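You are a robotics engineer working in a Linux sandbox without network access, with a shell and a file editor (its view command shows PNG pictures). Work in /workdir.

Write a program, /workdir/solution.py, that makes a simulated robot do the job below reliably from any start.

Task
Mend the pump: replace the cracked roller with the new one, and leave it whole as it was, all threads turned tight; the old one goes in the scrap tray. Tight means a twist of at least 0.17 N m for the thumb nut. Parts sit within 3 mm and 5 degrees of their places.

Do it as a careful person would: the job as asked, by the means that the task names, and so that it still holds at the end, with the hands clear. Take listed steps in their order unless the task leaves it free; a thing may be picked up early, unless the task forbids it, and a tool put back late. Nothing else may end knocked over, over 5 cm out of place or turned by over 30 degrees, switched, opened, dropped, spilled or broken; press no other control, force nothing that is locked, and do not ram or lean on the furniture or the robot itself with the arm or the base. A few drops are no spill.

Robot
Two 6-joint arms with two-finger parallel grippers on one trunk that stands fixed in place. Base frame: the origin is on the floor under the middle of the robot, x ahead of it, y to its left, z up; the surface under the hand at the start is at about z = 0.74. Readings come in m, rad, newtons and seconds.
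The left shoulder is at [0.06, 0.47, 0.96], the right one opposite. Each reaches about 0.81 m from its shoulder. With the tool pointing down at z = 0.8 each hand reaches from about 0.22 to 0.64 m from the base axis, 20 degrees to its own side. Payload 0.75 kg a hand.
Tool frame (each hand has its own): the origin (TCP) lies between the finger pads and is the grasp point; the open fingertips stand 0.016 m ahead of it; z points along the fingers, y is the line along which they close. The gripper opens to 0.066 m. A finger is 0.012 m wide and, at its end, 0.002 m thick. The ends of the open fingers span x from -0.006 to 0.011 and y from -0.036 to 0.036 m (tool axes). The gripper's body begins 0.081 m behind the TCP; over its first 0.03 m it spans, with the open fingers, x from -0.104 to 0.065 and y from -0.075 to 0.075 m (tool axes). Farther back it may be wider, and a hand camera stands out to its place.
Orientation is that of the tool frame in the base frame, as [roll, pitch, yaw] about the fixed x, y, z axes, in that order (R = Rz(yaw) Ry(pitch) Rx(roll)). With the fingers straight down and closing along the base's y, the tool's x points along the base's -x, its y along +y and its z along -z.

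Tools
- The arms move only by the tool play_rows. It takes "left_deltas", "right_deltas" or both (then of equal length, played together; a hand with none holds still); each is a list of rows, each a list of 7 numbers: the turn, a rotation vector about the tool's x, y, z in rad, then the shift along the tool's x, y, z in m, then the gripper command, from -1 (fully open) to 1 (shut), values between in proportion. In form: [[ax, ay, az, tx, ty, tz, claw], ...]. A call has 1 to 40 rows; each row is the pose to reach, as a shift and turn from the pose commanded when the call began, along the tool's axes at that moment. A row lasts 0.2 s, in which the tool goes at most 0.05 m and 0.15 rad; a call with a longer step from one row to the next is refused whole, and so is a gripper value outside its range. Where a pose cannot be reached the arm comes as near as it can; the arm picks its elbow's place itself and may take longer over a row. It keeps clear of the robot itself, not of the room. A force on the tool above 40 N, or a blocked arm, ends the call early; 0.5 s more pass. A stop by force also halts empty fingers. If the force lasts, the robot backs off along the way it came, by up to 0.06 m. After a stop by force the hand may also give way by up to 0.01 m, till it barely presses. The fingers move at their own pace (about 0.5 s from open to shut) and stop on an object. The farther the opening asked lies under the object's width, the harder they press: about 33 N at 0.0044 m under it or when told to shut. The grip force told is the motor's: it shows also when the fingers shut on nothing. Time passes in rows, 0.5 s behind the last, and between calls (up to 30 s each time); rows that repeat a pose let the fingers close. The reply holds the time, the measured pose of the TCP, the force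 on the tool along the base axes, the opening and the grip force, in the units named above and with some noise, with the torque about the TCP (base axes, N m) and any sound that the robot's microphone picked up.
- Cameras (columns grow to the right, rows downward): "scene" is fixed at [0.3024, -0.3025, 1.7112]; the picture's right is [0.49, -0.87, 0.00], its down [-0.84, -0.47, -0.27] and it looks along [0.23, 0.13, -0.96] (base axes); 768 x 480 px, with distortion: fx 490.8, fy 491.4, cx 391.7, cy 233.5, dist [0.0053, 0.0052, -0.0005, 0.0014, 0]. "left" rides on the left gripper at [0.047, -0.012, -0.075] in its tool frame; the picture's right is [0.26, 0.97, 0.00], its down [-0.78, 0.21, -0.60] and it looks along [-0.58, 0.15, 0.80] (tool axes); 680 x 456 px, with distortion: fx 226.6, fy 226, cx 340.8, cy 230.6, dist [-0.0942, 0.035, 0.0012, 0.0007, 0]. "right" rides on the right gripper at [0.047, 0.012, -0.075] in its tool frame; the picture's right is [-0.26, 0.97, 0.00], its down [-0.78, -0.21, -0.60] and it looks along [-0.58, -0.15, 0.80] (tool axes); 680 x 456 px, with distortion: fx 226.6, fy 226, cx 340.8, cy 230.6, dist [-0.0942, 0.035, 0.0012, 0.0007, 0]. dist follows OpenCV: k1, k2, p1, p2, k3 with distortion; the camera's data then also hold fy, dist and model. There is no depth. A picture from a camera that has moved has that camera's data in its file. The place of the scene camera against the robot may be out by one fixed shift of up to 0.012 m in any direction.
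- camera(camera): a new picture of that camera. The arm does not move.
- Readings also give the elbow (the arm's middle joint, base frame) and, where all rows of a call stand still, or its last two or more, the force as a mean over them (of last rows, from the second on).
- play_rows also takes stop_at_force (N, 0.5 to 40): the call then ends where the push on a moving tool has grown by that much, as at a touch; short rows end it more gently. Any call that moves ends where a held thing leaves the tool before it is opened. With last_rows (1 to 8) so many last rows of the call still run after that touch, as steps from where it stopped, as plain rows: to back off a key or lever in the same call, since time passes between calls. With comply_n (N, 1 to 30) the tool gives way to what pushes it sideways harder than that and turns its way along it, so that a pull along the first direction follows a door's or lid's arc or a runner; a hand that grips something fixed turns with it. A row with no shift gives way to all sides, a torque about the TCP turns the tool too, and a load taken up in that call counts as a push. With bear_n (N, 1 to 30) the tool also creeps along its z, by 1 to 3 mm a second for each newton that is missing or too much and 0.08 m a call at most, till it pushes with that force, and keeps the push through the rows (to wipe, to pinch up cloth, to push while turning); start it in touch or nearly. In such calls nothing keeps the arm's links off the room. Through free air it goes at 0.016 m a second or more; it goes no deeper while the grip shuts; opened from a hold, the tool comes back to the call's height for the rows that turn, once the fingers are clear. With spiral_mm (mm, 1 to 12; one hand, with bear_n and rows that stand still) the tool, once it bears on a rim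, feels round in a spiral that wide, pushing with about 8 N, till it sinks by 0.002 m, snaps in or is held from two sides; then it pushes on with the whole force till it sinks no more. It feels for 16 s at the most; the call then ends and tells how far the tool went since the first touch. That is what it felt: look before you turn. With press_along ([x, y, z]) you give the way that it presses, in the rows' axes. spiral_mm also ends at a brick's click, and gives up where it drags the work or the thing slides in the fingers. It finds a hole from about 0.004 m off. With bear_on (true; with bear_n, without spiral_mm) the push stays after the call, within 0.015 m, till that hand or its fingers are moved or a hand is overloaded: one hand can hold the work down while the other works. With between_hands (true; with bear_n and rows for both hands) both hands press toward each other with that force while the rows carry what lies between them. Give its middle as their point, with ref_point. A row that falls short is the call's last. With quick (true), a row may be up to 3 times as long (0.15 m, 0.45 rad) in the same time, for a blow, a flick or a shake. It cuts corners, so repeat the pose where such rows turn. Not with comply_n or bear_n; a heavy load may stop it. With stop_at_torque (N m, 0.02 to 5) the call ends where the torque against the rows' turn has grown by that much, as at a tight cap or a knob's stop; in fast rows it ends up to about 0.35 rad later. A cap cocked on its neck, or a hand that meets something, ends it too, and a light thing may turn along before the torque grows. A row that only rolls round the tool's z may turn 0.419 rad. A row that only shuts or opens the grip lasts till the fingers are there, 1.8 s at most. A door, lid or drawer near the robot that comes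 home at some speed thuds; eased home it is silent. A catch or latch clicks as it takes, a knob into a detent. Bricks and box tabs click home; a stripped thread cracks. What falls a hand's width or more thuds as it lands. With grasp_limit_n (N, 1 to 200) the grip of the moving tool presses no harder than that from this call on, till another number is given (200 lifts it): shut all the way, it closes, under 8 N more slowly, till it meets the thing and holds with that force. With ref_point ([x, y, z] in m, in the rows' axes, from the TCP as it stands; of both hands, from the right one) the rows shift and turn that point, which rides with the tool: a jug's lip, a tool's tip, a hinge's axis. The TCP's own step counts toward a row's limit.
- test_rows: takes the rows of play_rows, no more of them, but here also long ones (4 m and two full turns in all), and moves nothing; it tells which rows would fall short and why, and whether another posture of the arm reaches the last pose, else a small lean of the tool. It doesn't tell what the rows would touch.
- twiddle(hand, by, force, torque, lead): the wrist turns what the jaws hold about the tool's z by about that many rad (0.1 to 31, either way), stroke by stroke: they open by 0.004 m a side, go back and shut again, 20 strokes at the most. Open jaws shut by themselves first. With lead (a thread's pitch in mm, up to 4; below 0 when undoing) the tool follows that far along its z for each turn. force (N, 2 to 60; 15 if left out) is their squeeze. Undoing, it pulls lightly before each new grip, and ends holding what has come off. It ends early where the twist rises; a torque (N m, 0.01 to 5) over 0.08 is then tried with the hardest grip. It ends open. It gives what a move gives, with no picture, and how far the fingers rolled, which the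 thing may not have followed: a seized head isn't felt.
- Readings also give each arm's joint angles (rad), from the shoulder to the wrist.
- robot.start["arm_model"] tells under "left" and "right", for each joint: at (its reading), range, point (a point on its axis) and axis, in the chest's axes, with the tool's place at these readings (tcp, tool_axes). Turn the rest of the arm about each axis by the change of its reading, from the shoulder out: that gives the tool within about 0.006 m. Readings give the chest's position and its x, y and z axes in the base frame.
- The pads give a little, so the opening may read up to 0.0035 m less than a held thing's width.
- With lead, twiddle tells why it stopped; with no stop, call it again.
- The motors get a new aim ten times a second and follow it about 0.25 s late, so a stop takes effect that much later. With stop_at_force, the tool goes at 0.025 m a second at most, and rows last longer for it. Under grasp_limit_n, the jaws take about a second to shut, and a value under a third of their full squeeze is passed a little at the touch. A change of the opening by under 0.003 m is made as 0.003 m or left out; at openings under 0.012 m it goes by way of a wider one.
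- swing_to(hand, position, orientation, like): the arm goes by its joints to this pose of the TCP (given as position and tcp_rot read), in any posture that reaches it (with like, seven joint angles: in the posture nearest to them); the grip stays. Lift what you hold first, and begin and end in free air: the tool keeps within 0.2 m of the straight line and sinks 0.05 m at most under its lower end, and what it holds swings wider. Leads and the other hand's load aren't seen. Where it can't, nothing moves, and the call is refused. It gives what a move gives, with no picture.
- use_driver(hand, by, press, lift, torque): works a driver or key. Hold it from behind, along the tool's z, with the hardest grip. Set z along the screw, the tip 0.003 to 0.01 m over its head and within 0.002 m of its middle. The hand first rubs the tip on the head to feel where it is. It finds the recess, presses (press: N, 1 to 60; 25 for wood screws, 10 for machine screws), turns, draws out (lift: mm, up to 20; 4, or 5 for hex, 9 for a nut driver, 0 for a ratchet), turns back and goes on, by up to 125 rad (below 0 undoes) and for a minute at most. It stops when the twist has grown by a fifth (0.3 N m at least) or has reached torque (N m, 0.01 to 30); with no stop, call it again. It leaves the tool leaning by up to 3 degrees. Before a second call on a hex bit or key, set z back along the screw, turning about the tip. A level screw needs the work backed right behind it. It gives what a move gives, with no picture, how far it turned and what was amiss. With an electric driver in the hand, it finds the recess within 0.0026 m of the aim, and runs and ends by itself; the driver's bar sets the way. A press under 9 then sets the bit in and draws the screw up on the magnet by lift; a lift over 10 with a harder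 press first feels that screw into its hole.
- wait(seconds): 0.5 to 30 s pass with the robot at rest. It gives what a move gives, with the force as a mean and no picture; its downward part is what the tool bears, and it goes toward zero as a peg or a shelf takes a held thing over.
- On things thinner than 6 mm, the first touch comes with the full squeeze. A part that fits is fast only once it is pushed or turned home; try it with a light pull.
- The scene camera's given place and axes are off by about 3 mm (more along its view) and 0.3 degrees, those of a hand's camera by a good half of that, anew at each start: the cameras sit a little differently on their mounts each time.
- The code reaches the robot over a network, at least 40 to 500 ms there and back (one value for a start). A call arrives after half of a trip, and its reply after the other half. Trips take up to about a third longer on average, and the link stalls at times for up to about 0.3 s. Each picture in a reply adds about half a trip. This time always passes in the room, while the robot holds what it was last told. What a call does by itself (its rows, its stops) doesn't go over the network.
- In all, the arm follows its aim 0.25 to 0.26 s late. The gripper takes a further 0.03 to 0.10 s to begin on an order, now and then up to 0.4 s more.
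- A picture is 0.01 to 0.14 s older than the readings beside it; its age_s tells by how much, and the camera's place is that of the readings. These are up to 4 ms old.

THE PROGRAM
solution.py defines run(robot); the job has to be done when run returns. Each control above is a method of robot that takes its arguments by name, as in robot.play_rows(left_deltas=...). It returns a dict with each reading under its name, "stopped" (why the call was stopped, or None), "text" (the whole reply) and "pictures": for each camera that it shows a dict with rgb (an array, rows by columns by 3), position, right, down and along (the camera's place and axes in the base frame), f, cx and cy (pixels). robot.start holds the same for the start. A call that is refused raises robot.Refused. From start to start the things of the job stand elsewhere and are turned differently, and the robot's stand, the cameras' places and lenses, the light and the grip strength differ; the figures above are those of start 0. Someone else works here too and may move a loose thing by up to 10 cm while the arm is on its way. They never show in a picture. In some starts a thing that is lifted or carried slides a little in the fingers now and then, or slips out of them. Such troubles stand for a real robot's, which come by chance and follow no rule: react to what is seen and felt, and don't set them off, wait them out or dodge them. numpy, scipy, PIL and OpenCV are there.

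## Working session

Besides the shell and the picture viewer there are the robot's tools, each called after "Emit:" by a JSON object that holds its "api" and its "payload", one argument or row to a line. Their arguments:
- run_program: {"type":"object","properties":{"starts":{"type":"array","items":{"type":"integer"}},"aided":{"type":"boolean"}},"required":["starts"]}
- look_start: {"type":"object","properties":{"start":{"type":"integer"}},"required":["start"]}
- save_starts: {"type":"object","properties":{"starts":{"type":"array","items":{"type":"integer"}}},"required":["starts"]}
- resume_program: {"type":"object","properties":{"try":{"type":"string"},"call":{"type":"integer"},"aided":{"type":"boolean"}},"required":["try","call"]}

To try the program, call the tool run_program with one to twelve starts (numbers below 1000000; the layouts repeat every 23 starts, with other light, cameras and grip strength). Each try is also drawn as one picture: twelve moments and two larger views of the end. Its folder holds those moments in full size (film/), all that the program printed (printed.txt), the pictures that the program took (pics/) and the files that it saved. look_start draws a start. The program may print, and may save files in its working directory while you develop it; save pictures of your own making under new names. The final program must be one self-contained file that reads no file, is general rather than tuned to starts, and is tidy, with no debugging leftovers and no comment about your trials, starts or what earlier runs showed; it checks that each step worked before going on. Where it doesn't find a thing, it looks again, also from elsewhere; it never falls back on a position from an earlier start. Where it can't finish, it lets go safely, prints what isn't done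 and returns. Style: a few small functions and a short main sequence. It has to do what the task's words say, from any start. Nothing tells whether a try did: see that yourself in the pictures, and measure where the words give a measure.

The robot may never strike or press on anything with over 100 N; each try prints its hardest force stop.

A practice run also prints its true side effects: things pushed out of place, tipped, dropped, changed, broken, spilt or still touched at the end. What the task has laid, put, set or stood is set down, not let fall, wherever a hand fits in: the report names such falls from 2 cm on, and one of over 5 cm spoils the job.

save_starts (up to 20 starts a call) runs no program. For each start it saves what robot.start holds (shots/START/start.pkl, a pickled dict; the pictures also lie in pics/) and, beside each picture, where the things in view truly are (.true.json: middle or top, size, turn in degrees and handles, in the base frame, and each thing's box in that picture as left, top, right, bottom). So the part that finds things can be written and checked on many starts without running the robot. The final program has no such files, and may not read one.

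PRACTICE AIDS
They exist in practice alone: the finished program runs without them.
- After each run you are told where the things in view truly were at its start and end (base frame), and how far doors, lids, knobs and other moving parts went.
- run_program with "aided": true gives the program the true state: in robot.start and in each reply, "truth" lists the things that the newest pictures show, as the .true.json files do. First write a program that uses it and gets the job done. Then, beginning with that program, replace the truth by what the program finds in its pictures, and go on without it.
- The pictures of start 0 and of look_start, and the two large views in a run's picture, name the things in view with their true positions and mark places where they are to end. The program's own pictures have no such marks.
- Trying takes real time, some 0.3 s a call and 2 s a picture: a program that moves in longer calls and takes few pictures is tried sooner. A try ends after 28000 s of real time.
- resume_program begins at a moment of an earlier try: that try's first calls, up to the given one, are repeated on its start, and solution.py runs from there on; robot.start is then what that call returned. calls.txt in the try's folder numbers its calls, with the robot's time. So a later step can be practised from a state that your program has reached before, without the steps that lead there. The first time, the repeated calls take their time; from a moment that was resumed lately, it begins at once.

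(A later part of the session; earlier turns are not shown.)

View /workdir/v/a.png

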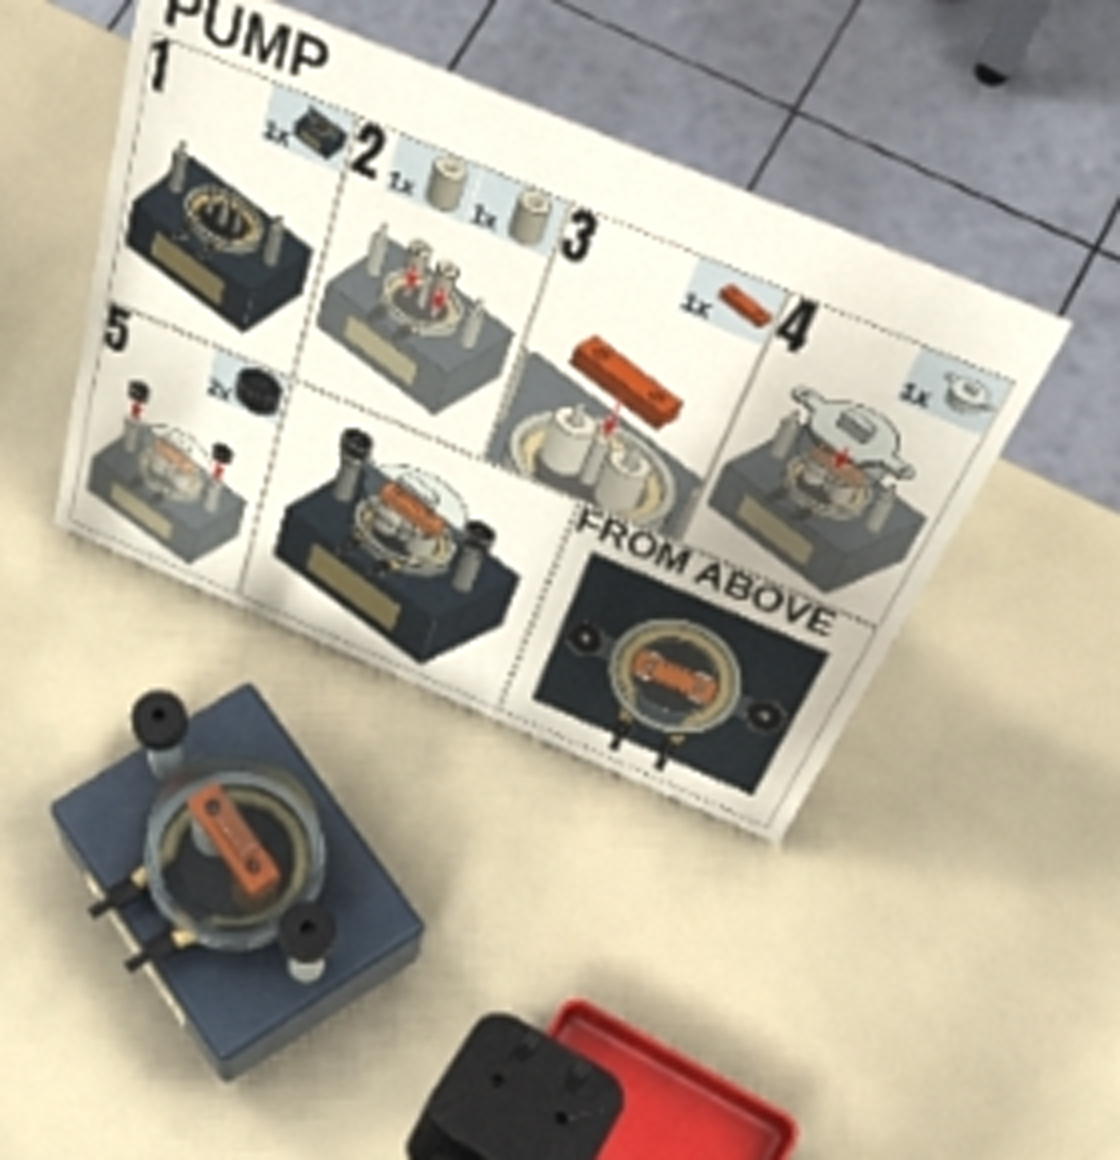

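View /workdir/v/b.png

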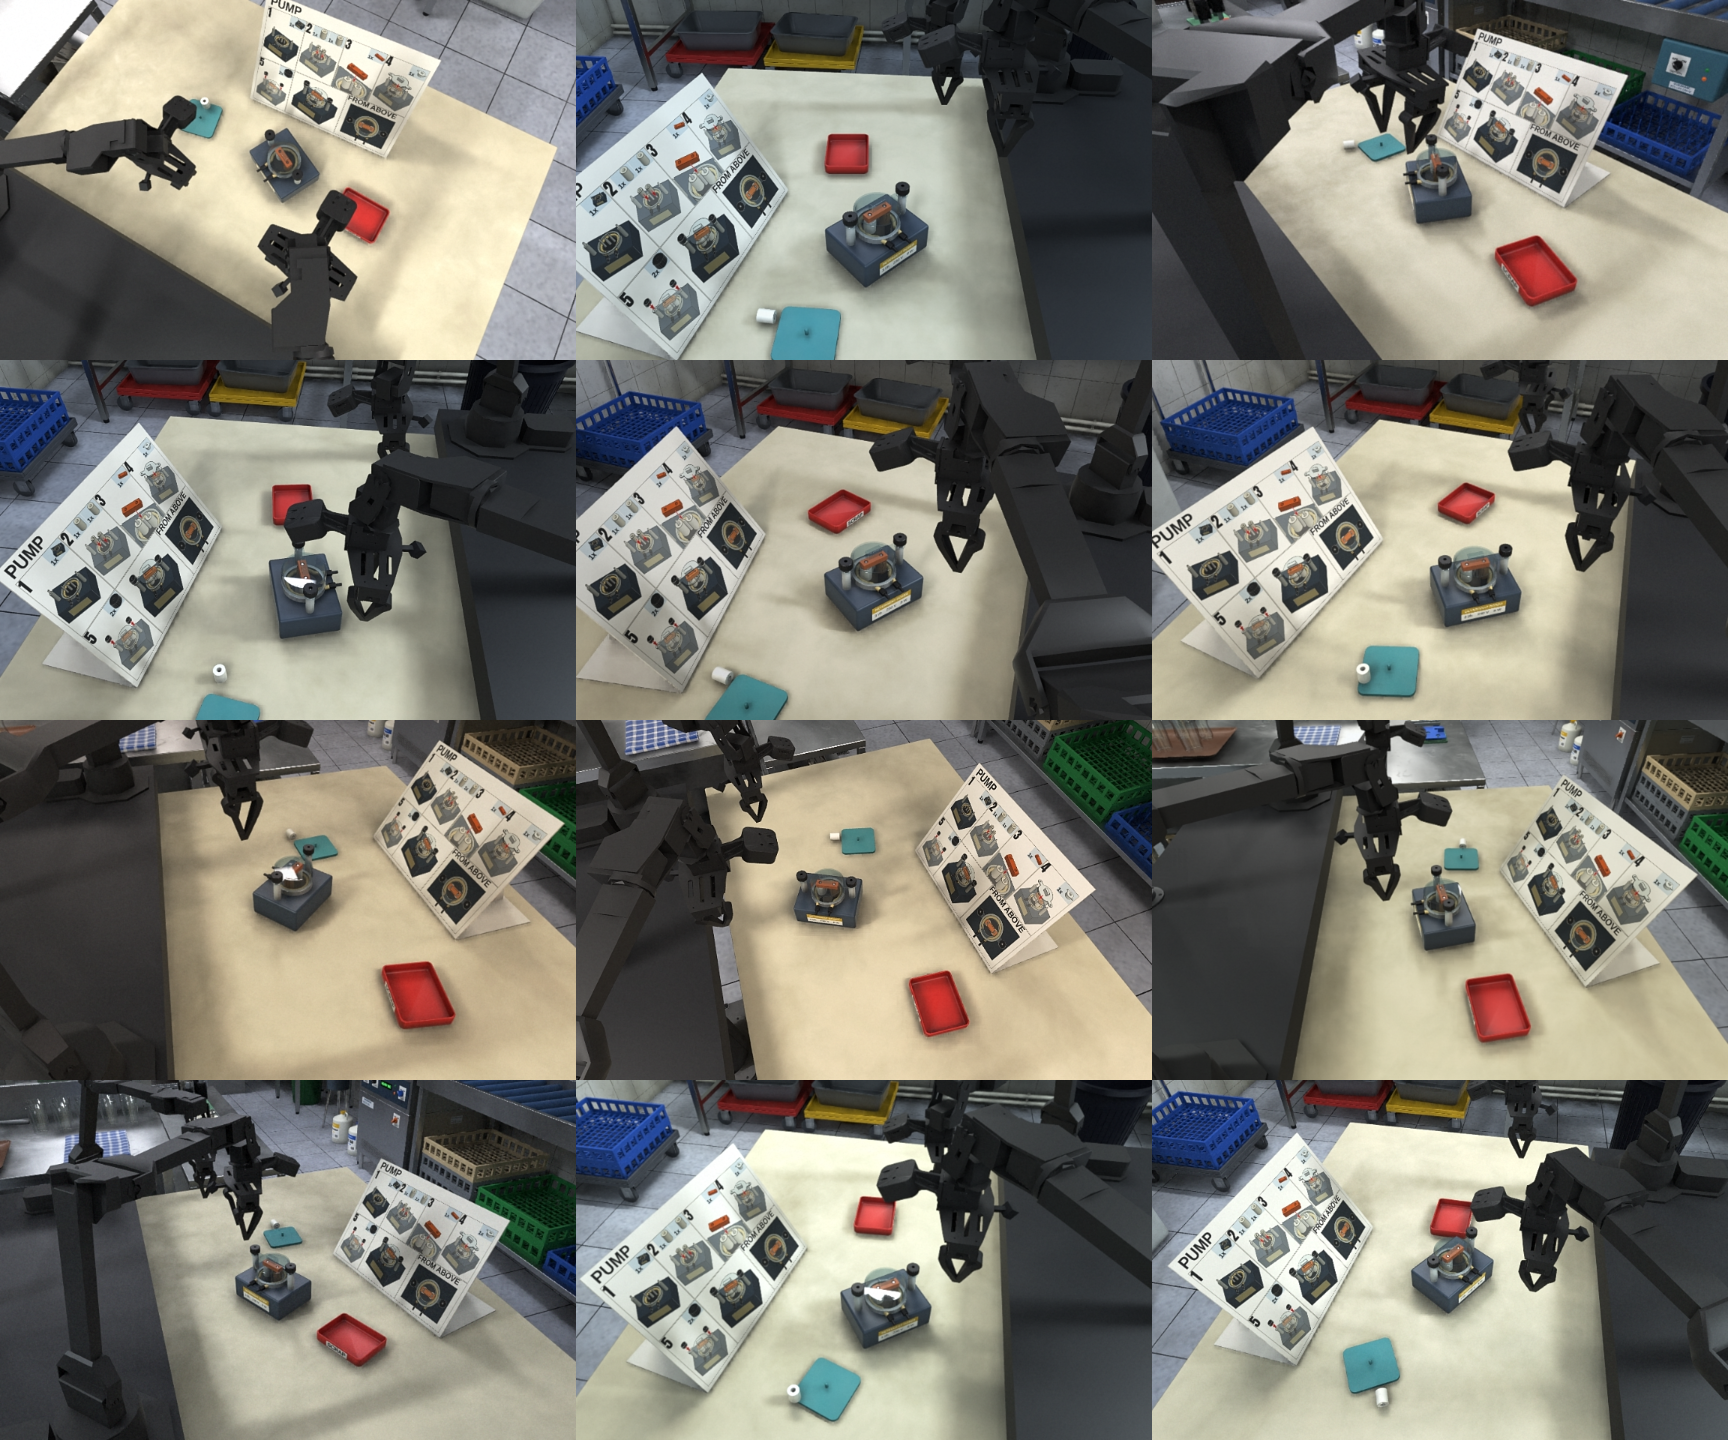

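```bash
cd /workdir; python3 -c "
import json,pickle,cv2,numpy as np
ims=[]
for s in range(23):
    t=json.load(open(f'shots/{s}/pics/000_scene.true.json'))['things']
    b=[o for o in t if o['name']=='dosing pump housing'][0]['box']
    im=cv2.imread(f'shots/{s}/pics/000_scene.png')
    cx,cy=(b[0]+b[2])//2,(b[1]+b[3])//2
    r=max(b[2]-b[0],b[3]-b[1])//2
    ims.append(cv2.resize(im[cy-r:cy+r,cx-r:cx+r],(400,400),interpolation=cv2.INTER_CUBIC))
sel=[1,2,4,5,7,10,12,14,17,20,21,22]
ims=[ims[i] for i in sel]
cv2.imwrite('v/b.png',np.vstack([np.hstack(ims[i*4:i*4+4]) for i in range(3)]))
"; cat shots/1/pics/000_scene.true.json | python3 -m json.tool | grep -A25 "new roller" | tr -d ' \n'
```

```text
"name":"newroller","centre":[0.603,0.219,0.751],"size":[0.022,0.022,0.028],"yaw":87.0,"tilt":90,"foot_top_z":[0.736,0.766],"box":[240,411,268,432]},{"name":"rollerbridge",
```

View /workdir/v/b.png

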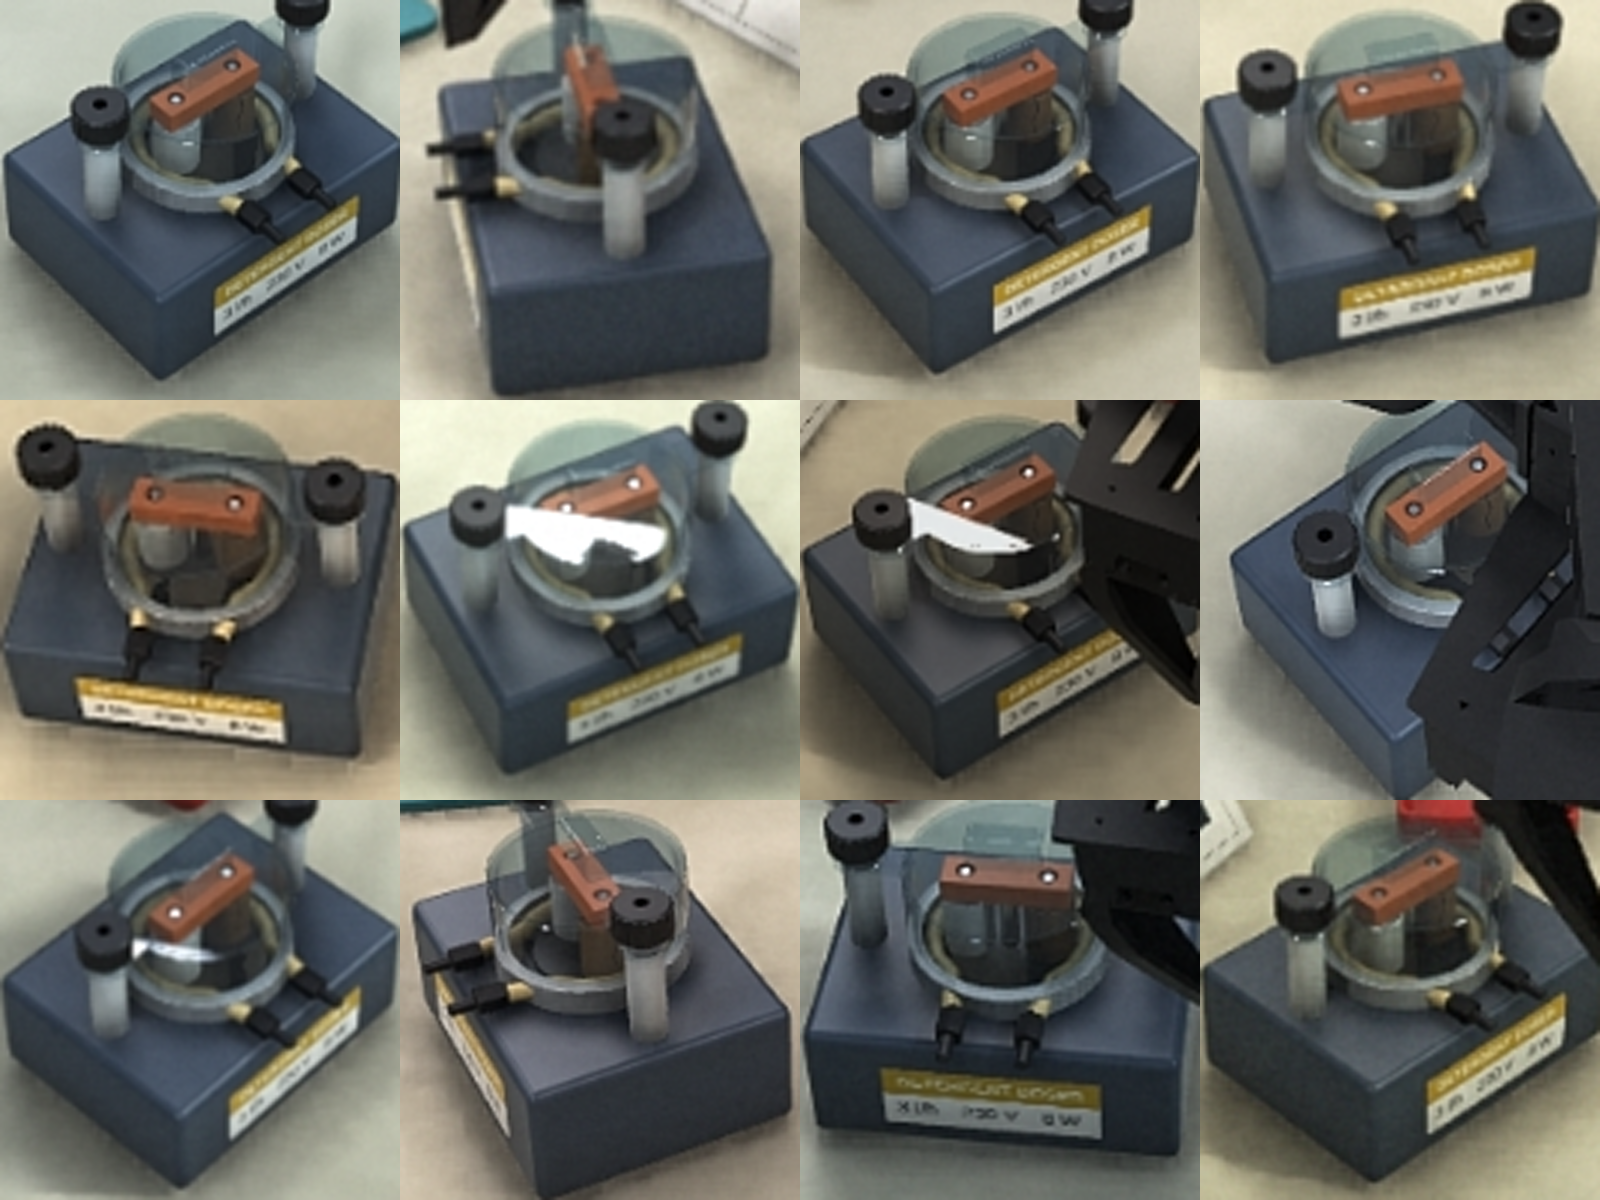

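```bash
cd /workdir; cat > solution.py <<'EOF'
import numpy as np, pickle, os, sys
from scipy.spatial.transform import Rotation as Rot
LOG=[]
def down(yaw):
    return Rot.from_euler('z',yaw).as_matrix()@np.diag([-1.,1,-1])
def run(robot):
    print(os.getcwd(), os.listdir('.'))
    st={'r':robot.start}
    print(robot.start.keys())
    T={o['name']:o for o in robot.start['truth']} if isinstance(robot.start['truth'],list) else robot.start['truth']
    print(T)
    c=np.array(T['pump cover']['centre']); yaw=np.radians(T['pump cover']['yaw'])
    def pose(h):
        r=st['r']; return np.array(r[h+'_position']),Rot.from_euler('xyz',r[h+'_tcp_rot']).as_matrix()
    def move(h,p,R,g=-1,v=0.03):
        p0,R0=pose(h)
        d=R0.T@(p-p0); w=Rot.from_matrix(R0.T@R).as_rotvec()
        n=int(max(np.linalg.norm(d)/v,np.linalg.norm(w)/0.12))+1
        rows=[list(w*k/n)+list(d*k/n)+[g] for k in range(1,n+1)]
        r=robot.play_rows(**{h+'_deltas':rows}); st['r']=r
        p1,R1=pose(h)
        print(h,'t',r['clock'],'err mm',np.round((p1-p)*1e3,1),'deg',np.round(np.degrees(Rot.from_matrix(R1@R.T).as_rotvec()),2),'F',r[h+'_ft_force'],r[h+'_moment'],r['stopped'],list(r['pictures']))
        return r
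    def snap(cam):
        r=robot.camera(camera=cam); LOG.append((cam,st['r'],r))
        return r
    for h in ['left','right']:
        home=pose(h)
        R=down(yaw+np.pi/2)
        r=move(h,np.array([c[0],c[1],1.0]),R)
        print(r['text'])
        for i in range(3): move(h,np.array([c[0],c[1],1.0]),R)
        r=snap(h); print(r['text'], r.keys())
        for z in [0.95,0.91]:
            for i in range(3): move(h,np.array([c[0],c[1],z]),R)
            snap(h)
        snap('scene')
        for dy in [-0.8,0.8]:
            for i in range(2): move(h,np.array([c[0],c[1],0.92]),down(yaw+np.pi/2+dy))
            snap(h)
        for i in range(2): move(h,np.array([c[0],c[1],0.92]),R,g=1)
        snap(h)
        move(h,np.array([c[0],c[1],1.0]),R)
        move(h,*home)
        if h=='left': move(h,np.array([0.35,0.25,1.0]),down(0))
    pickle.dump(LOG,open('log.pkl','wb'))
EOF
```

```text
(no output)
```

Emit:
{"api": "run_program", "payload": {
  "starts": [0],
  "aided": true
}}

```text
start 0: the program ran to its end; ended at 71 s after 51 calls; force stops 0; side effects: none; picture: runs/003_start0/film.png
truly, at the start (base frame, m): dosing pump housing middle [0.529, -0.137, 0.801], turned -117.0 degrees; pump roller middle [0.542, -0.125, 0.82], turned -117.0 degrees; new roller middle [0.587, 0.146, 0.762], turned 110.0 degrees; roller bridge middle [0.534, -0.14, 0.84], turned -117.0 degrees; pump cover middle [0.534, -0.14, 0.841], turned -117.0 degrees; thumb nut middle [0.562, -0.086, 0.86], turned -117.0 degrees; thumb nut middle [0.506, -0.195, 0.86], turned -117.0 degrees; cracked roller middle [0.526, -0.156, 0.82], turned -117.0 degrees; scrap tray top [0.516, -0.374, 0.744], turned -91.0 degrees; doser spares board middle [0.546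, 0.141, 0.75], turned -78.0 degrees; scrap tray middle [0.516, -0.374, 0.752], turned -91.0 degrees
truly, at the end (base frame, m): dosing pump housing middle [0.529, -0.137, 0.801], turned -117.0 degrees; pump roller middle [0.542, -0.125, 0.82], turned -117.0 degrees; new roller middle [0.587, 0.146, 0.762], turned 110.0 degrees; roller bridge middle [0.534, -0.14, 0.84], turned -117.0 degrees; pump cover middle [0.534, -0.14, 0.841], turned -117.0 degrees; thumb nut middle [0.562, -0.086, 0.86], turned -117.0 degrees; thumb nut middle [0.506, -0.195, 0.86], turned -117.0 degrees; cracked roller middle [0.526, -0.156, 0.82], turned -117.0 degrees; scrap tray top [0.516, -0.374, 0.744], turned -91.0 degrees; doser spares board middle [0.546, 0.141, 0.75], turned -78.0 degrees; scrap tray middle [0.516, -0.374, 0.752], turned -91.0 degrees
position: [0.5169, -0.1576, 1.0053]
right_tcp_rot: [-3.14, 0.0, 2.716]
right_ft_force: [-5.6, -4.0, -0.5]
right_moment: [0.26, -0.28, 0.05]
right_opening: 0.066
right_finger_force: 0.0
right_joint angles: [0.6, 0.937, 0.0, 0.239, 0.0, 1.969, 1.025]
right_elbow: [0.289, -0.3139, 1.09]
right hand out of reach, approached as far as the arm can: row 10 (row 10: the arm is stretched; short by 0.026 m and 0.035 rad)
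right joints allow a turn about the tool's z of: [1.92, -4.014]
chest position: [-0.0, -0.0001, 0.9601]
chest axes: [[1.0, 0.0, 0.0], [0.0, 1.0, 0.0], [0.0, 0.0, 1.0]]
right t 36.7 err mm [-17.  -17.5   5.1] deg [-0.08  0.04  2.62] F [-5.3, -2.6, 2.6] [0.05, 0.06, 0.07] None []
right t 38.0 err mm [-17.1 -17.3   4.3] deg [-0.13  0.19  2.1 ] F [-4.9, -3.1, 1.9] [0.0, 0.13, 0.03] None []
right t 39.4 err mm [-16.6 -15.9   2.8] deg [-0.08  0.04  2.1 ] F [-4.5, -3.4, 1.8] [0.18, -0.1, 0.04] None []
taken dict_keys(['stopped', 'text', 'taken', 'truth', 'pictures'])
right t 41.7 err mm [-4.6 -3.7  9.2] deg [-0.08  0.04  0.61] F [-1.8, -2.6, 2.4] [-0.13, 0.35, 0.01] None []
right t 42.9 err mm [-1.5  0.3 -5.5] deg [-0.18  0.09  0.04] F [2.8, 1.9, 1.6] [-0.25, 0.25, 0.0] None []
right t 44.2 err mm [ -2.2   0.9 -11.8] deg [-0.2   0.68 -0.08] F [7.1, 4.4, 0.9] [-0.31, 0.29, 0.02] None []
right t 46.3 err mm [ -2.    0.  -12.7] deg [-0.81  1.25 -0.13] F [25.3, 18.2, 0.5] [-0.05, 0.3, -0.02] None []
right t 47.7 err mm [-0.2  0.2 -2.2] deg [-0.19 -0.16 -0.08] F [23.3, 17.6, 1.2] [-0.26, 0.25, -0.03] None []
right t 49.1 err mm [0.5 0.  1.6] deg [ 0.   -0.45 -0.08] F [-3.9, -1.1, -7.1] [0.13, -0.37, -0.03] None []
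right t 53.1 err mm [ 0.6  0.1 12.2] deg [ 0.68 -0.84  0.32] F [-11.9, -8.9, -5.9] [0.21, -0.3, 0.05] None []
right t 54.3 err mm [ 0.2  1.2 13.2] deg [ 0.95 -0.76  0.03] F [0.8, 1.1, 4.4] [-0.26, 0.25, 0.0] None []
right t 59.0 err mm [ 0.  -0.8 -7.3] deg [-0.41  0.59 -0.75] F [7.8, 5.1, 3.0] [-0.1, 0.18, -0.02] None []
right t 60.2 err mm [ 0.5 -1.1 -2.2] deg [-0.38  0.29  0.39] F [-15.4, -9.6, -4.8] [0.28, -0.24, 0.02] None []
right t 63.6 err mm [ 0.1 -0.6 -8.5] deg [-0.31  0.61  0.33] F [6.1, 3.5, -2.0] [-0.08, -0.03, 0.03] None []
right t 64.8 err mm [-0.5  0.1 -2.2] deg [-0.36  0.38 -0.19] F [-5.8, -4.7, -6.4] [0.3, -0.24, 0.05] None []
right t 67.3 err mm [ -1.3   0.  -35.1] deg [ 1.04 -1.43 -0.18] F [-6.3, -3.9, 1.2] [0.27, -0.27, -0.01] None []
right t 70.5 err mm [ 1.7  4.8 -2.7] deg [0. 0. 0.] F [9.5, 6.8, 2.4] [0.29, -0.26, -0.03] None []
```

```bash
cd /workdir; ls -R runs | head -70; cut -c1-600 runs/003_start0/printed.txt | head -60; cut -c1-200 runs/003_start0/calls.txt | head -20
```

```text
runs:
003_start0

runs/003_start0:
calls.txt
film
film.png
log.pkl
pics
printed.txt
solution.py

runs/003_start0/film:
00_0s.png
01_5s.png
02_10s.png
03_22s.png
04_28s.png
05_35s.png
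06_42s.png
07_48s.png
08_50s.png
09_65s.png
10_71s.png
11_71s.png

runs/003_start0/pics:
000_left.json
000_left.png
000_right.json
000_right.png
000_scene.json
000_scene.png
006_left.json
006_left.png
010_left.json
010_left.png
015_left.json
015_left.png
016_scene.json
016_scene.png
019_left.json
019_left.png
023_left.json
023_left.png
026_left.json
026_left.png
036_right.json
036_right.png
041_right.json
041_right.png
046_right.json
046_right.png
047_scene.json
047_scene.png
050_right.json
050_right.png
054_right.json
054_right.png
058_right.json
058_right.png
/workdir/runs/003_start0 ['.link', 'solution.py', 'printed.txt', 'pics']
dict_keys(['stopped', 'text', 'clock', 'left_position', 'left_tcp_rot', 'left_ft_force', 'left_moment', 'left_opening', 'left_finger_force', 'left_joint angles', 'left_elbow', 'right_position', 'right_tcp_rot', 'right_ft_force', 'right_moment', 'right_opening', 'right_finger_force', 'right_joint angles', 'right_elbow', 'chest position', 'chest axes', 'truth', 'pictures', 'arm_model'])
{'dosing pump housing': {'name': 'dosing pump housing', 'centre': [0.529, -0.137, 0.801], 'size': [0.156, 0.132, 0.123], 'yaw': -117.0, 'tilt': 0, 'foot_top_z': [0.74, 0.863]}, 'pump roller': {'name': 'pump roller', 'centre': [0.542, -0.125, 0.82], 'size': [0.022, 0.022, 0.028], 'yaw': -117.0, 'tilt': 0, 'foot_top_z': [0.806, 0.834]}, 'new roller': {'name': 'new roller', 'centre': [0.587, 0.146, 0.762], 'size': [0.022, 0.022, 0.028], 'yaw': 110.0, 'tilt': 0, 'foot_top_z': [0.748, 0.776]}, 'roller bridge': {'name': 'roller bridge', 'centre': [0.534, -0.14, 0.84], 'size': [0.054, 0.016, 0.011], 
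left t 1.3 err mm [-164.9  150.1    0.8] deg [ 0.34  0.51 25.19] F [-5.7, 8.2, -0.7] [-0.29, -0.12, 0.02] None []
clock: 1.3
left_position: [0.3691, 0.0101, 1.0008]
left_tcp_rot: [3.138, -0.01, 3.11]
left_ft_force: [-5.7, 8.2, -0.7]
left_moment: [-0.29, -0.12, 0.02]
left_opening: 0.066
left_finger_force: 0.1
left_joint angles: [0.977, 0.941, 0.0, 0.248, 0.007, 1.962, 0.948]
left_elbow: [0.2151, 0.2398, 1.089]
left hand out of reach, approached as far as the arm can: row 1 (row 1: the arm is stretched; short by 0.007 m and 0.017 rad)
right_position: [0.3224, -0.3082, 1.0541]
right_tcp_rot: [-3.136, -0.007, -3.14]
right_ft_force: [3.3, 1.7, 3.3]
right_moment: [-0.03, 0.09, 0.0]
right_opening: 0.066
right_finger_force: 0.1
right_joint angles: [0.552, -0.162, 0.0, 1.773, 0.0, 1.541, 0.55]
right_elbow: [0.069, -0.4648, 1.2659]
left joints allow a turn about the tool's z of: [3.84, -2.094]
chest position: [-0.0, -0.0001, 0.9601]
chest axes: [[1.0, 0.0, 0.0], [0.0, 1.0, 0.0], [0.0, 0.0, 1.0]]
left t 2.6 err mm [-164.6  148.5   -8.2] deg [ 1.06  0.5  24.72] F [0.6, -0.4, -1.5] [0.18, 0.23, -0.02] None []
left t 3.9 err mm [-164.1  148.1   -9.2] deg [ 1.06  0.5  24.72] F [1.6, -1.0, -1.6] [0.21, 0.23, -0.02] None []
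left t 5.2 err mm [-164.1  147.4  -13.5] deg [ 1.3   0.73 24.26] F [0.5, -2.3, -2.3] [0.23, 0.12, 0.03] None []
taken dict_keys(['stopped', 'text', 'taken', 'truth', 'pictures'])
left t 7.2 err mm [-164.1  147.4   36.3] deg [ 1.42  0.7  24.26] F [1.3, -2.8, -2.2] [0.29, 0.08, 0.05] None []
left t 8.5 err mm [-163.9  147.1   36.3] deg [ 1.3   0.73 24.26] F [1.8, -2.6, -1.9] [0.28, 0.12, 0.06] None []
left t 9.7 err mm [-163.5  147.5   36.2] deg [ 1.36  0.47 23.92] F [-0.3, 0.3, -2.5] [-0.19, 0.03, 0.03] None []
left t 11.9 err mm [-164.3  147.1   82.9] deg [ 0.54  0.09 23.58] F [-4.0, 5.7, -1.5] [-0.21, -0.2, 0.06] None []
left t 13.2 err mm [-164.5  147.2   83.4] deg [ 0.52  0.04 23.47] F [-6.7, 8.2, -2.9] [-0.21, -0.21, 0.02] None []
left t 14.4 err mm [-163.7  147.3   86. ] deg [ 0.2  -0.05 23.59] F [-6.2, 8.7, -2.2] [-0.24, -0.21, 0.05] None []
left t 17.2 err mm [-161.   148.5   75.7] deg [1.500e-01 4.000e-02 6.925e+01] F [-4.2, 6.9, -0.1] [-0.27, -0.17, -0.01] None []
left t 18.5 err mm [-160.4  147.4   73.2] deg [ 0.14  0.12 69.02] F [1.3, -0.2, 1.2] [0.23, 0.14, -0.03] None []
left t 20.7 err mm [-159.7  146.5   63.4] deg [  0.53   0.65 -22.71] F [1.9, -0.7, -2.3] [0.24, 0.13, -0.02] None []
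left t 22.0 err mm [-159.7  146.9   57.5] deg [  1.04   1.24 -22.83] F [1.2, -2.2, -3.2] [0.22, 0.18, 0.01] None []
left t 24.5 err mm [-159.7  146.4   53. ] deg [ 1.85  0.92 22.65] F [1.7, -1.5, -4.1] [-0.01, -0.07, 0.02] None []
left t 25.8 err mm [-159.4  146.7   53. ] deg [ 1.89  0.85 22.71] F [0.8, -1.6, -4.6] [-0.14, -0.03, 0.0] None []
left t 28.4 err mm [-159.5  146.4  -26.2] deg [ 1.72  0.89 22.65] F [-0.7, 0.5, -5.0] [-0.31, -0.15, 0.02] None []
left t 29.8 err mm [1.7 0.3 0.9] deg [-0.23 -0.4  -0.23] F [16.8, -23.0, 7.2] [0.18, 0.2, -0.05] None []
left t 32.4 err mm [-3.6 -0.5  2.7] deg [-0.78  0.23  0.04] F [9.6, -8.7, 3.1] [0.24, 0.18, 0.01] None []
right t 35.5 err mm [-17.1 -17.6   5.3] deg [-0.08  0.04  2.62] F [-5.6, -4.0, -0.5] [0.26, -0.28, 0.05] None []
clock: 35.5
left_position: [0.3459, 0.2502, 1.0024]
left_tcp_rot: [-3.126, -0.005, -3.141]
left_ft_force: [11.7, -9.3, 3.3]
left_moment: [0.2, 0.21, -0.01]
left_opening: 0.066
left_finger_force: 0.1
left_joint angles: [0.646, 0.019, 0.0, 1.742, 0.016, 1.375, 0.642]
left_elbow: [0.112, 0.431, 1.259]
right_position: [0.5169, -0.1576, 1.0053]
right_tcp_rot: [-3.14, 0.0, 2.716]
right_ft_force: [-5.6, -4.0, -0.5]
right_moment: [0.26, -0.28, 0.05]
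right_opening: 0.066
right_finger_force: 0.0
1 1.3 s play_rows
2 2.6 s play_rows
3 3.9 s play_rows
4 5.2 s play_rows
5 5.8 s camera
6 7.2 s play_rows
7 8.5 s play_rows
8 9.7 s play_rows
9 10.4 s camera
10 11.9 s play_rows
11 13.2 s play_rows
12 14.4 s play_rows
13 14.9 s camera
14 15.7 s camera
15 17.2 s play_rows
16 18.5 s play_rows
17 19.1 s camera
18 20.7 s play_rows
19 22.0 s play_rows
20 22.5 s camera
```

View /workdir/runs/003_start0/film.png

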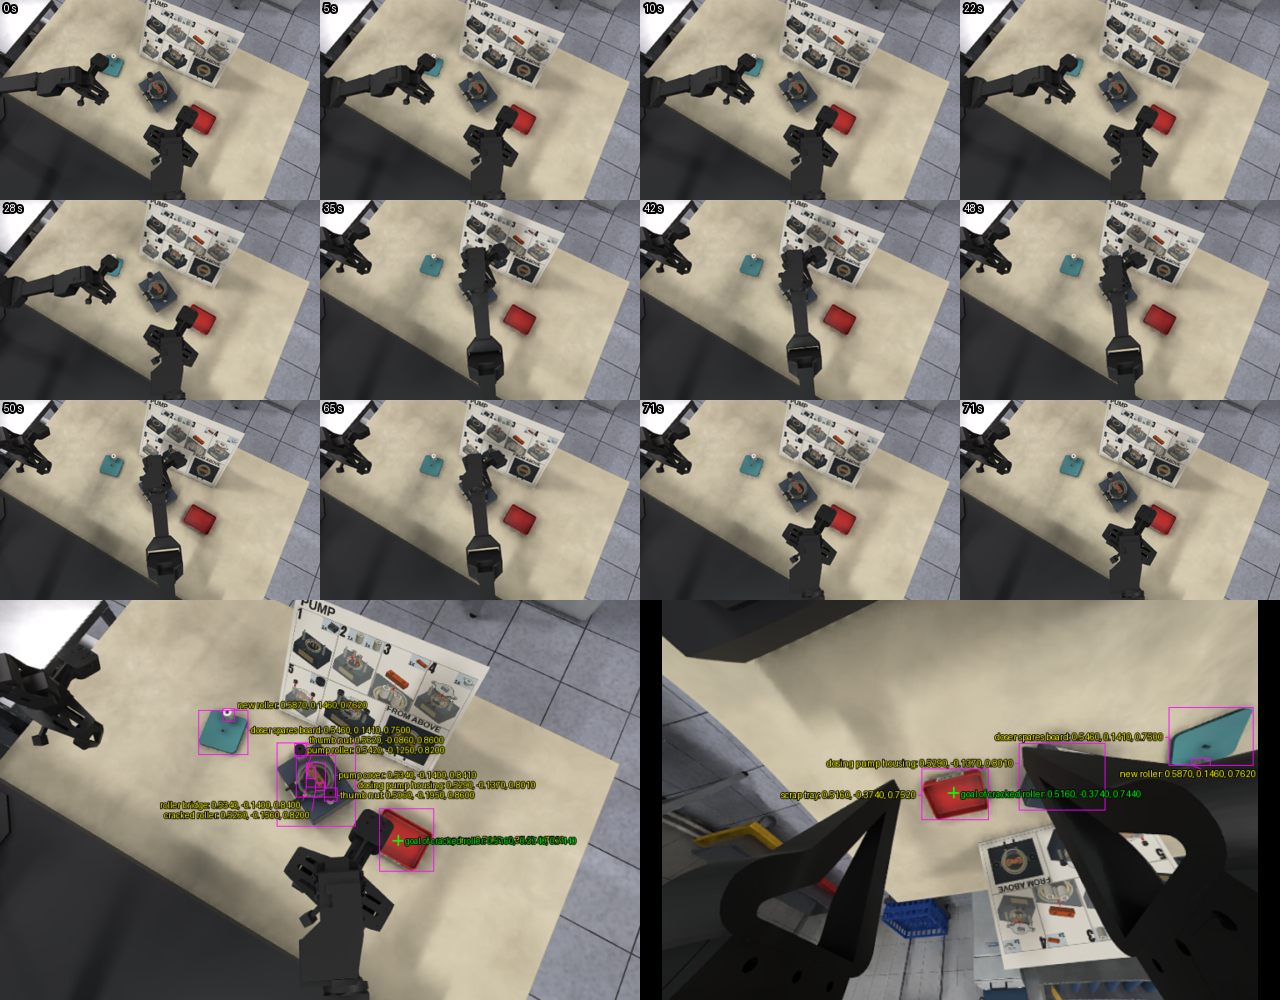

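```bash
cd /workdir; cat > mont.py <<'EOF'
import sys,cv2,numpy as np
def montage(ims,cols,out,labels=None):
    h=max(i.shape[0] for i in ims); w=max(i.shape[1] for i in ims)
    rows=(len(ims)+cols-1)//cols
    M=np.zeros((rows*h,cols*w,3),np.uint8)
    for k,i in enumerate(ims):
        i=i.copy()
        if labels: cv2.putText(i,str(labels[k]),(3,14),0,0.5,(0,255,255),1)
        M[k//cols*h:k//cols*h+i.shape[0],k%cols*w:k%cols*w+i.shape[1]]=i
    cv2.imwrite(out,M)
if __name__=='__main__':
    montage([cv2.imread(f) for f in sys.argv[2:]],int(sys.argv[1]),'v/m.png',[f.split('/')[-1] for f in sys.argv[2:]])
EOF
python3 mont.py 2 runs/003_start0/pics/0{36,41,46,50,54,58}_right.png
python3 -c "
import json,pickle,cv2,numpy as np
for s in range(23):
    d=pickle.load(open(f'shots/{s}/start.pkl','rb'))
    t=json.load(open(f'shots/{s}/pics/000_scene.true.json'))['things']
    T={o['name']:o for o in t}
    c=np.array(T['pump cover']['centre'][:2]);y=np.radians(T['pump cover']['yaw']);X=np.array([np.cos(y),np.sin(y)])
    L=np.array(d['arm_model']['left']['point'][1][:2]);R=np.array(d['arm_model']['right']['point'][1][:2])
    f=lambda p:'%.3f/%.3f'%(np.linalg.norm(p-L),np.linalg.norm(p-R))
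    print(s,L,R,'c',f(c),'n-',f(c-.061*X),'n+',f(c+.061*X),'old',f(c+.018*X),'new',f(np.array(T['new roller']['centre'][:2])),T['new roller']['tilt'],'tray',f(np.array(T['scrap tray']['centre'][:2])) if 'scrap tray' in T else '')
"
```

```text
0 [0.06 0.47] [ 0.06 -0.47] c 0.773/0.578 n- 0.749/0.632 n+ 0.800/0.525 old 0.780/0.562 new 0.619/0.811 0 tray 0.959/0.466
1 [0.06 0.47] [ 0.06 -0.47] c 0.563/0.638 n- 0.563/0.699 n+ 0.570/0.578 old 0.565/0.621 new 0.598/0.877 90 tray 0.848/0.519
2 [0.06 0.47] [ 0.06 -0.47] c 0.734/0.580 n- 0.711/0.637 n+ 0.760/0.525 old 0.741/0.564 new 0.484/0.799 90 tray 0.971/0.457
3 [0.06 0.47] [ 0.06 -0.47] c 0.586/0.688 n- 0.534/0.724 n+ 0.639/0.655 old 0.601/0.678 new 0.597/0.908 0 tray 0.849/0.549Traceback (most recent call last):
  File "<string>", line 10, in <module>
    print(s,L,R,'c',f(c),'n-',f(c-.061*X),'n+',f(c+.061*X),'old',f(c+.018*X),'new',f(np.array(T['new roller']['centre'][:2])),T['new roller']['tilt'],'tray',f(np.array(T['scrap tray']['centre'][:2])) if 'scrap tray' in T else '')
                                                                                                                                                                        ~~~~~~~~~~~~~~~^^^^^^^^^^
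KeyError: 'centre'
```

View /workdir/v/m.png

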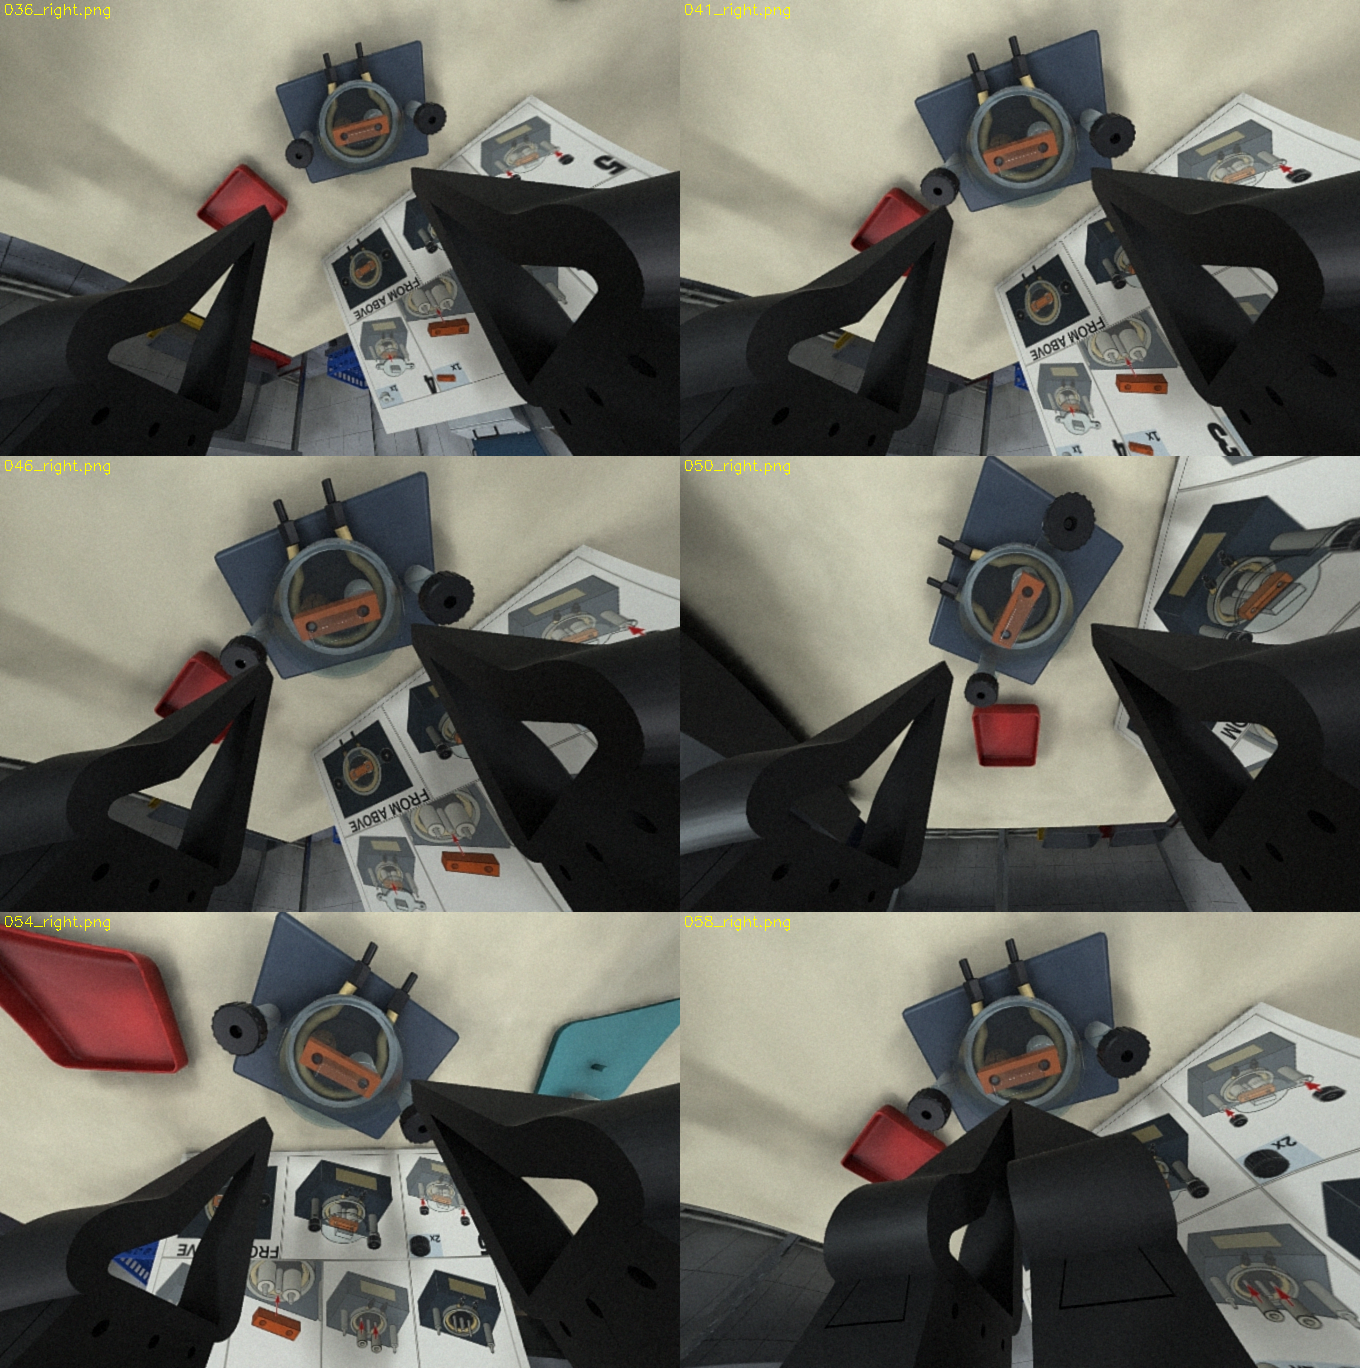

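```bash
cd /workdir; python3 -c "
import json,pickle,cv2,numpy as np
for s in range(23):
    d=pickle.load(open(f'shots/{s}/start.pkl','rb'))
    t=json.load(open(f'shots/{s}/pics/000_scene.true.json'))['things']
    T={o['name']:o for o in t}
    c=np.array(T['pump cover']['centre'][:2]);y=np.radians(T['pump cover']['yaw']);X=np.array([np.cos(y),np.sin(y)])
    L=np.array(d['arm_model']['left']['point'][1][:2]);R=np.array(d['arm_model']['right']['point'][1][:2])
    f=lambda p:'%.3f/%.3f'%(np.linalg.norm(p-L),np.linalg.norm(p-R))
    tr=T['scrap tray']
    print(s,c,T['pump cover']['yaw'],'c',f(c),'n-',f(c-.061*X),'n+',f(c+.061*X),'old',f(c+.018*X),'new',f(np.array(T['new roller']['centre'][:2])),T['new roller']['tilt'],'tray',f(np.array(tr.get('centre',tr.get('top'))[:2])))
"; python3 -c "
import cv2
im=cv2.imread('/workdir/runs/003_start0/pics/046_right.png')
cv2.imwrite('/workdir/v/a.png',cv2.resize(im[0:250,190:500],None,fx=4,fy=4,interpolation=cv2.INTER_CUBIC))"
```

```text
0 [ 0.534 -0.14 ] -117.0 c 0.773/0.578 n- 0.749/0.632 n+ 0.800/0.525 old 0.780/0.562 new 0.619/0.811 0 tray 0.959/0.466
1 [0.433 0.048] -135.0 c 0.563/0.638 n- 0.563/0.699 n+ 0.570/0.578 old 0.565/0.621 new 0.598/0.877 90 tray 0.848/0.519
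2 [ 0.513 -0.107] -118.0 c 0.734/0.580 n- 0.711/0.637 n+ 0.760/0.525 old 0.741/0.564 new 0.484/0.799 90 tray 0.971/0.457
3 [0.487 0.069] -73.0 c 0.586/0.688 n- 0.534/0.724 n+ 0.639/0.655 old 0.601/0.678 new 0.597/0.908 0 tray 0.849/0.549
4 [ 0.46  -0.146] -126.0 c 0.734/0.515 n- 0.715/0.574 n+ 0.758/0.456 old 0.741/0.497 new 0.675/0.824 90 tray 1.024/0.576
5 [ 0.46  -0.068] -145.0 c 0.670/0.567 n- 0.675/0.627 n+ 0.671/0.507 old 0.670/0.549 new 0.601/0.834 0 tray 0.989/0.518
6 [ 0.468 -0.073] -140.0 c 0.679/0.569 n- 0.679/0.630 n+ 0.685/0.508 old 0.680/0.551 new 0.545/0.828 90 tray 1.026/0.566
7 [0.474 0.072] -29.0 c 0.574/0.682 n- 0.516/0.676 n+ 0.633/0.694 old 0.592/0.685 new 0.526/0.923 90 tray 0.927/0.598
8 [ 0.466 -0.058] -83.0 c 0.666/0.578 n- 0.614/0.618 n+ 0.719/0.543 old 0.682/0.567 new 0.545/0.890 90 tray 0.914/0.514
9 [ 0.462 -0.084] -63.0 c 0.684/0.557 n- 0.624/0.578 n+ 0.745/0.543 old 0.702/0.552 new 0.559/0.903 90 tray 0.928/0.542
10 [0.421 0.048] -144.0 c 0.555/0.631 n- 0.563/0.689 n+ 0.554/0.574 old 0.554/0.614 new 0.533/0.887 0 tray 0.857/0.482
11 [ 0.508 -0.098] -123.0 c 0.723/0.582 n- 0.706/0.641 n+ 0.745/0.524 old 0.729/0.565 new 0.589/0.863 90 tray 0.917/0.512
12 [ 0.531 -0.105] -117.0 c 0.743/0.596 n- 0.721/0.652 n+ 0.770/0.541 old 0.751/0.580 new 0.526/0.742 0 tray 0.942/0.463
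13 [ 0.469 -0.064] -52.0 c 0.673/0.576 n- 0.612/0.587 n+ 0.734/0.572 old 0.691/0.574 new 0.519/0.789 0 tray 0.886/0.472
14 [ 0.47  -0.078] -102.0 c 0.684/0.567 n- 0.646/0.619 n+ 0.726/0.518 old 0.696/0.552 new 0.651/0.785 90 tray 0.955/0.518
15 [ 0.44  -0.005] -114.0 c 0.608/0.601 n- 0.583/0.660 n+ 0.639/0.542 old 0.617/0.583 new 0.594/0.848 0 tray 0.908/0.490
16 [ 0.473 -0.091] -117.0 c 0.697/0.561 n- 0.671/0.618 n+ 0.726/0.504 old 0.705/0.544 new 0.586/0.802 0 tray 0.934/0.515
17 [ 0.443 -0.077] -120.0 c 0.668/0.549 n- 0.644/0.608 n+ 0.696/0.490 old 0.676/0.531 new 0.571/0.834 0 tray 0.886/0.473
18 [ 0.445 -0.088] -22.0 c 0.678/0.542 n- 0.628/0.521 n+ 0.730/0.569 old 0.693/0.550 new 0.624/0.795 0 tray 0.927/0.519
19 [ 0.359 -0.021] -140.0 c 0.575/0.539 n- 0.569/0.598 n+ 0.587/0.481 old 0.578/0.522 new 0.574/0.864 0 tray 0.882/0.531
20 [ 0.447 -0.036] -97.0 c 0.637/0.581 n- 0.595/0.633 n+ 0.682/0.532 old 0.650/0.567 new 0.533/0.867 0 tray 0.860/0.567
21 [ 0.477 -0.083] -168.0 c 0.693/0.569 n- 0.721/0.622 n+ 0.669/0.517 old 0.685/0.554 new 0.567/0.767 0 tray 0.944/0.591
22 [ 0.522 -0.104] -110.0 c 0.737/0.589 n- 0.707/0.642 n+ 0.770/0.538 old 0.746/0.574 new 0.548/0.833 0 tray 0.958/0.540
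```

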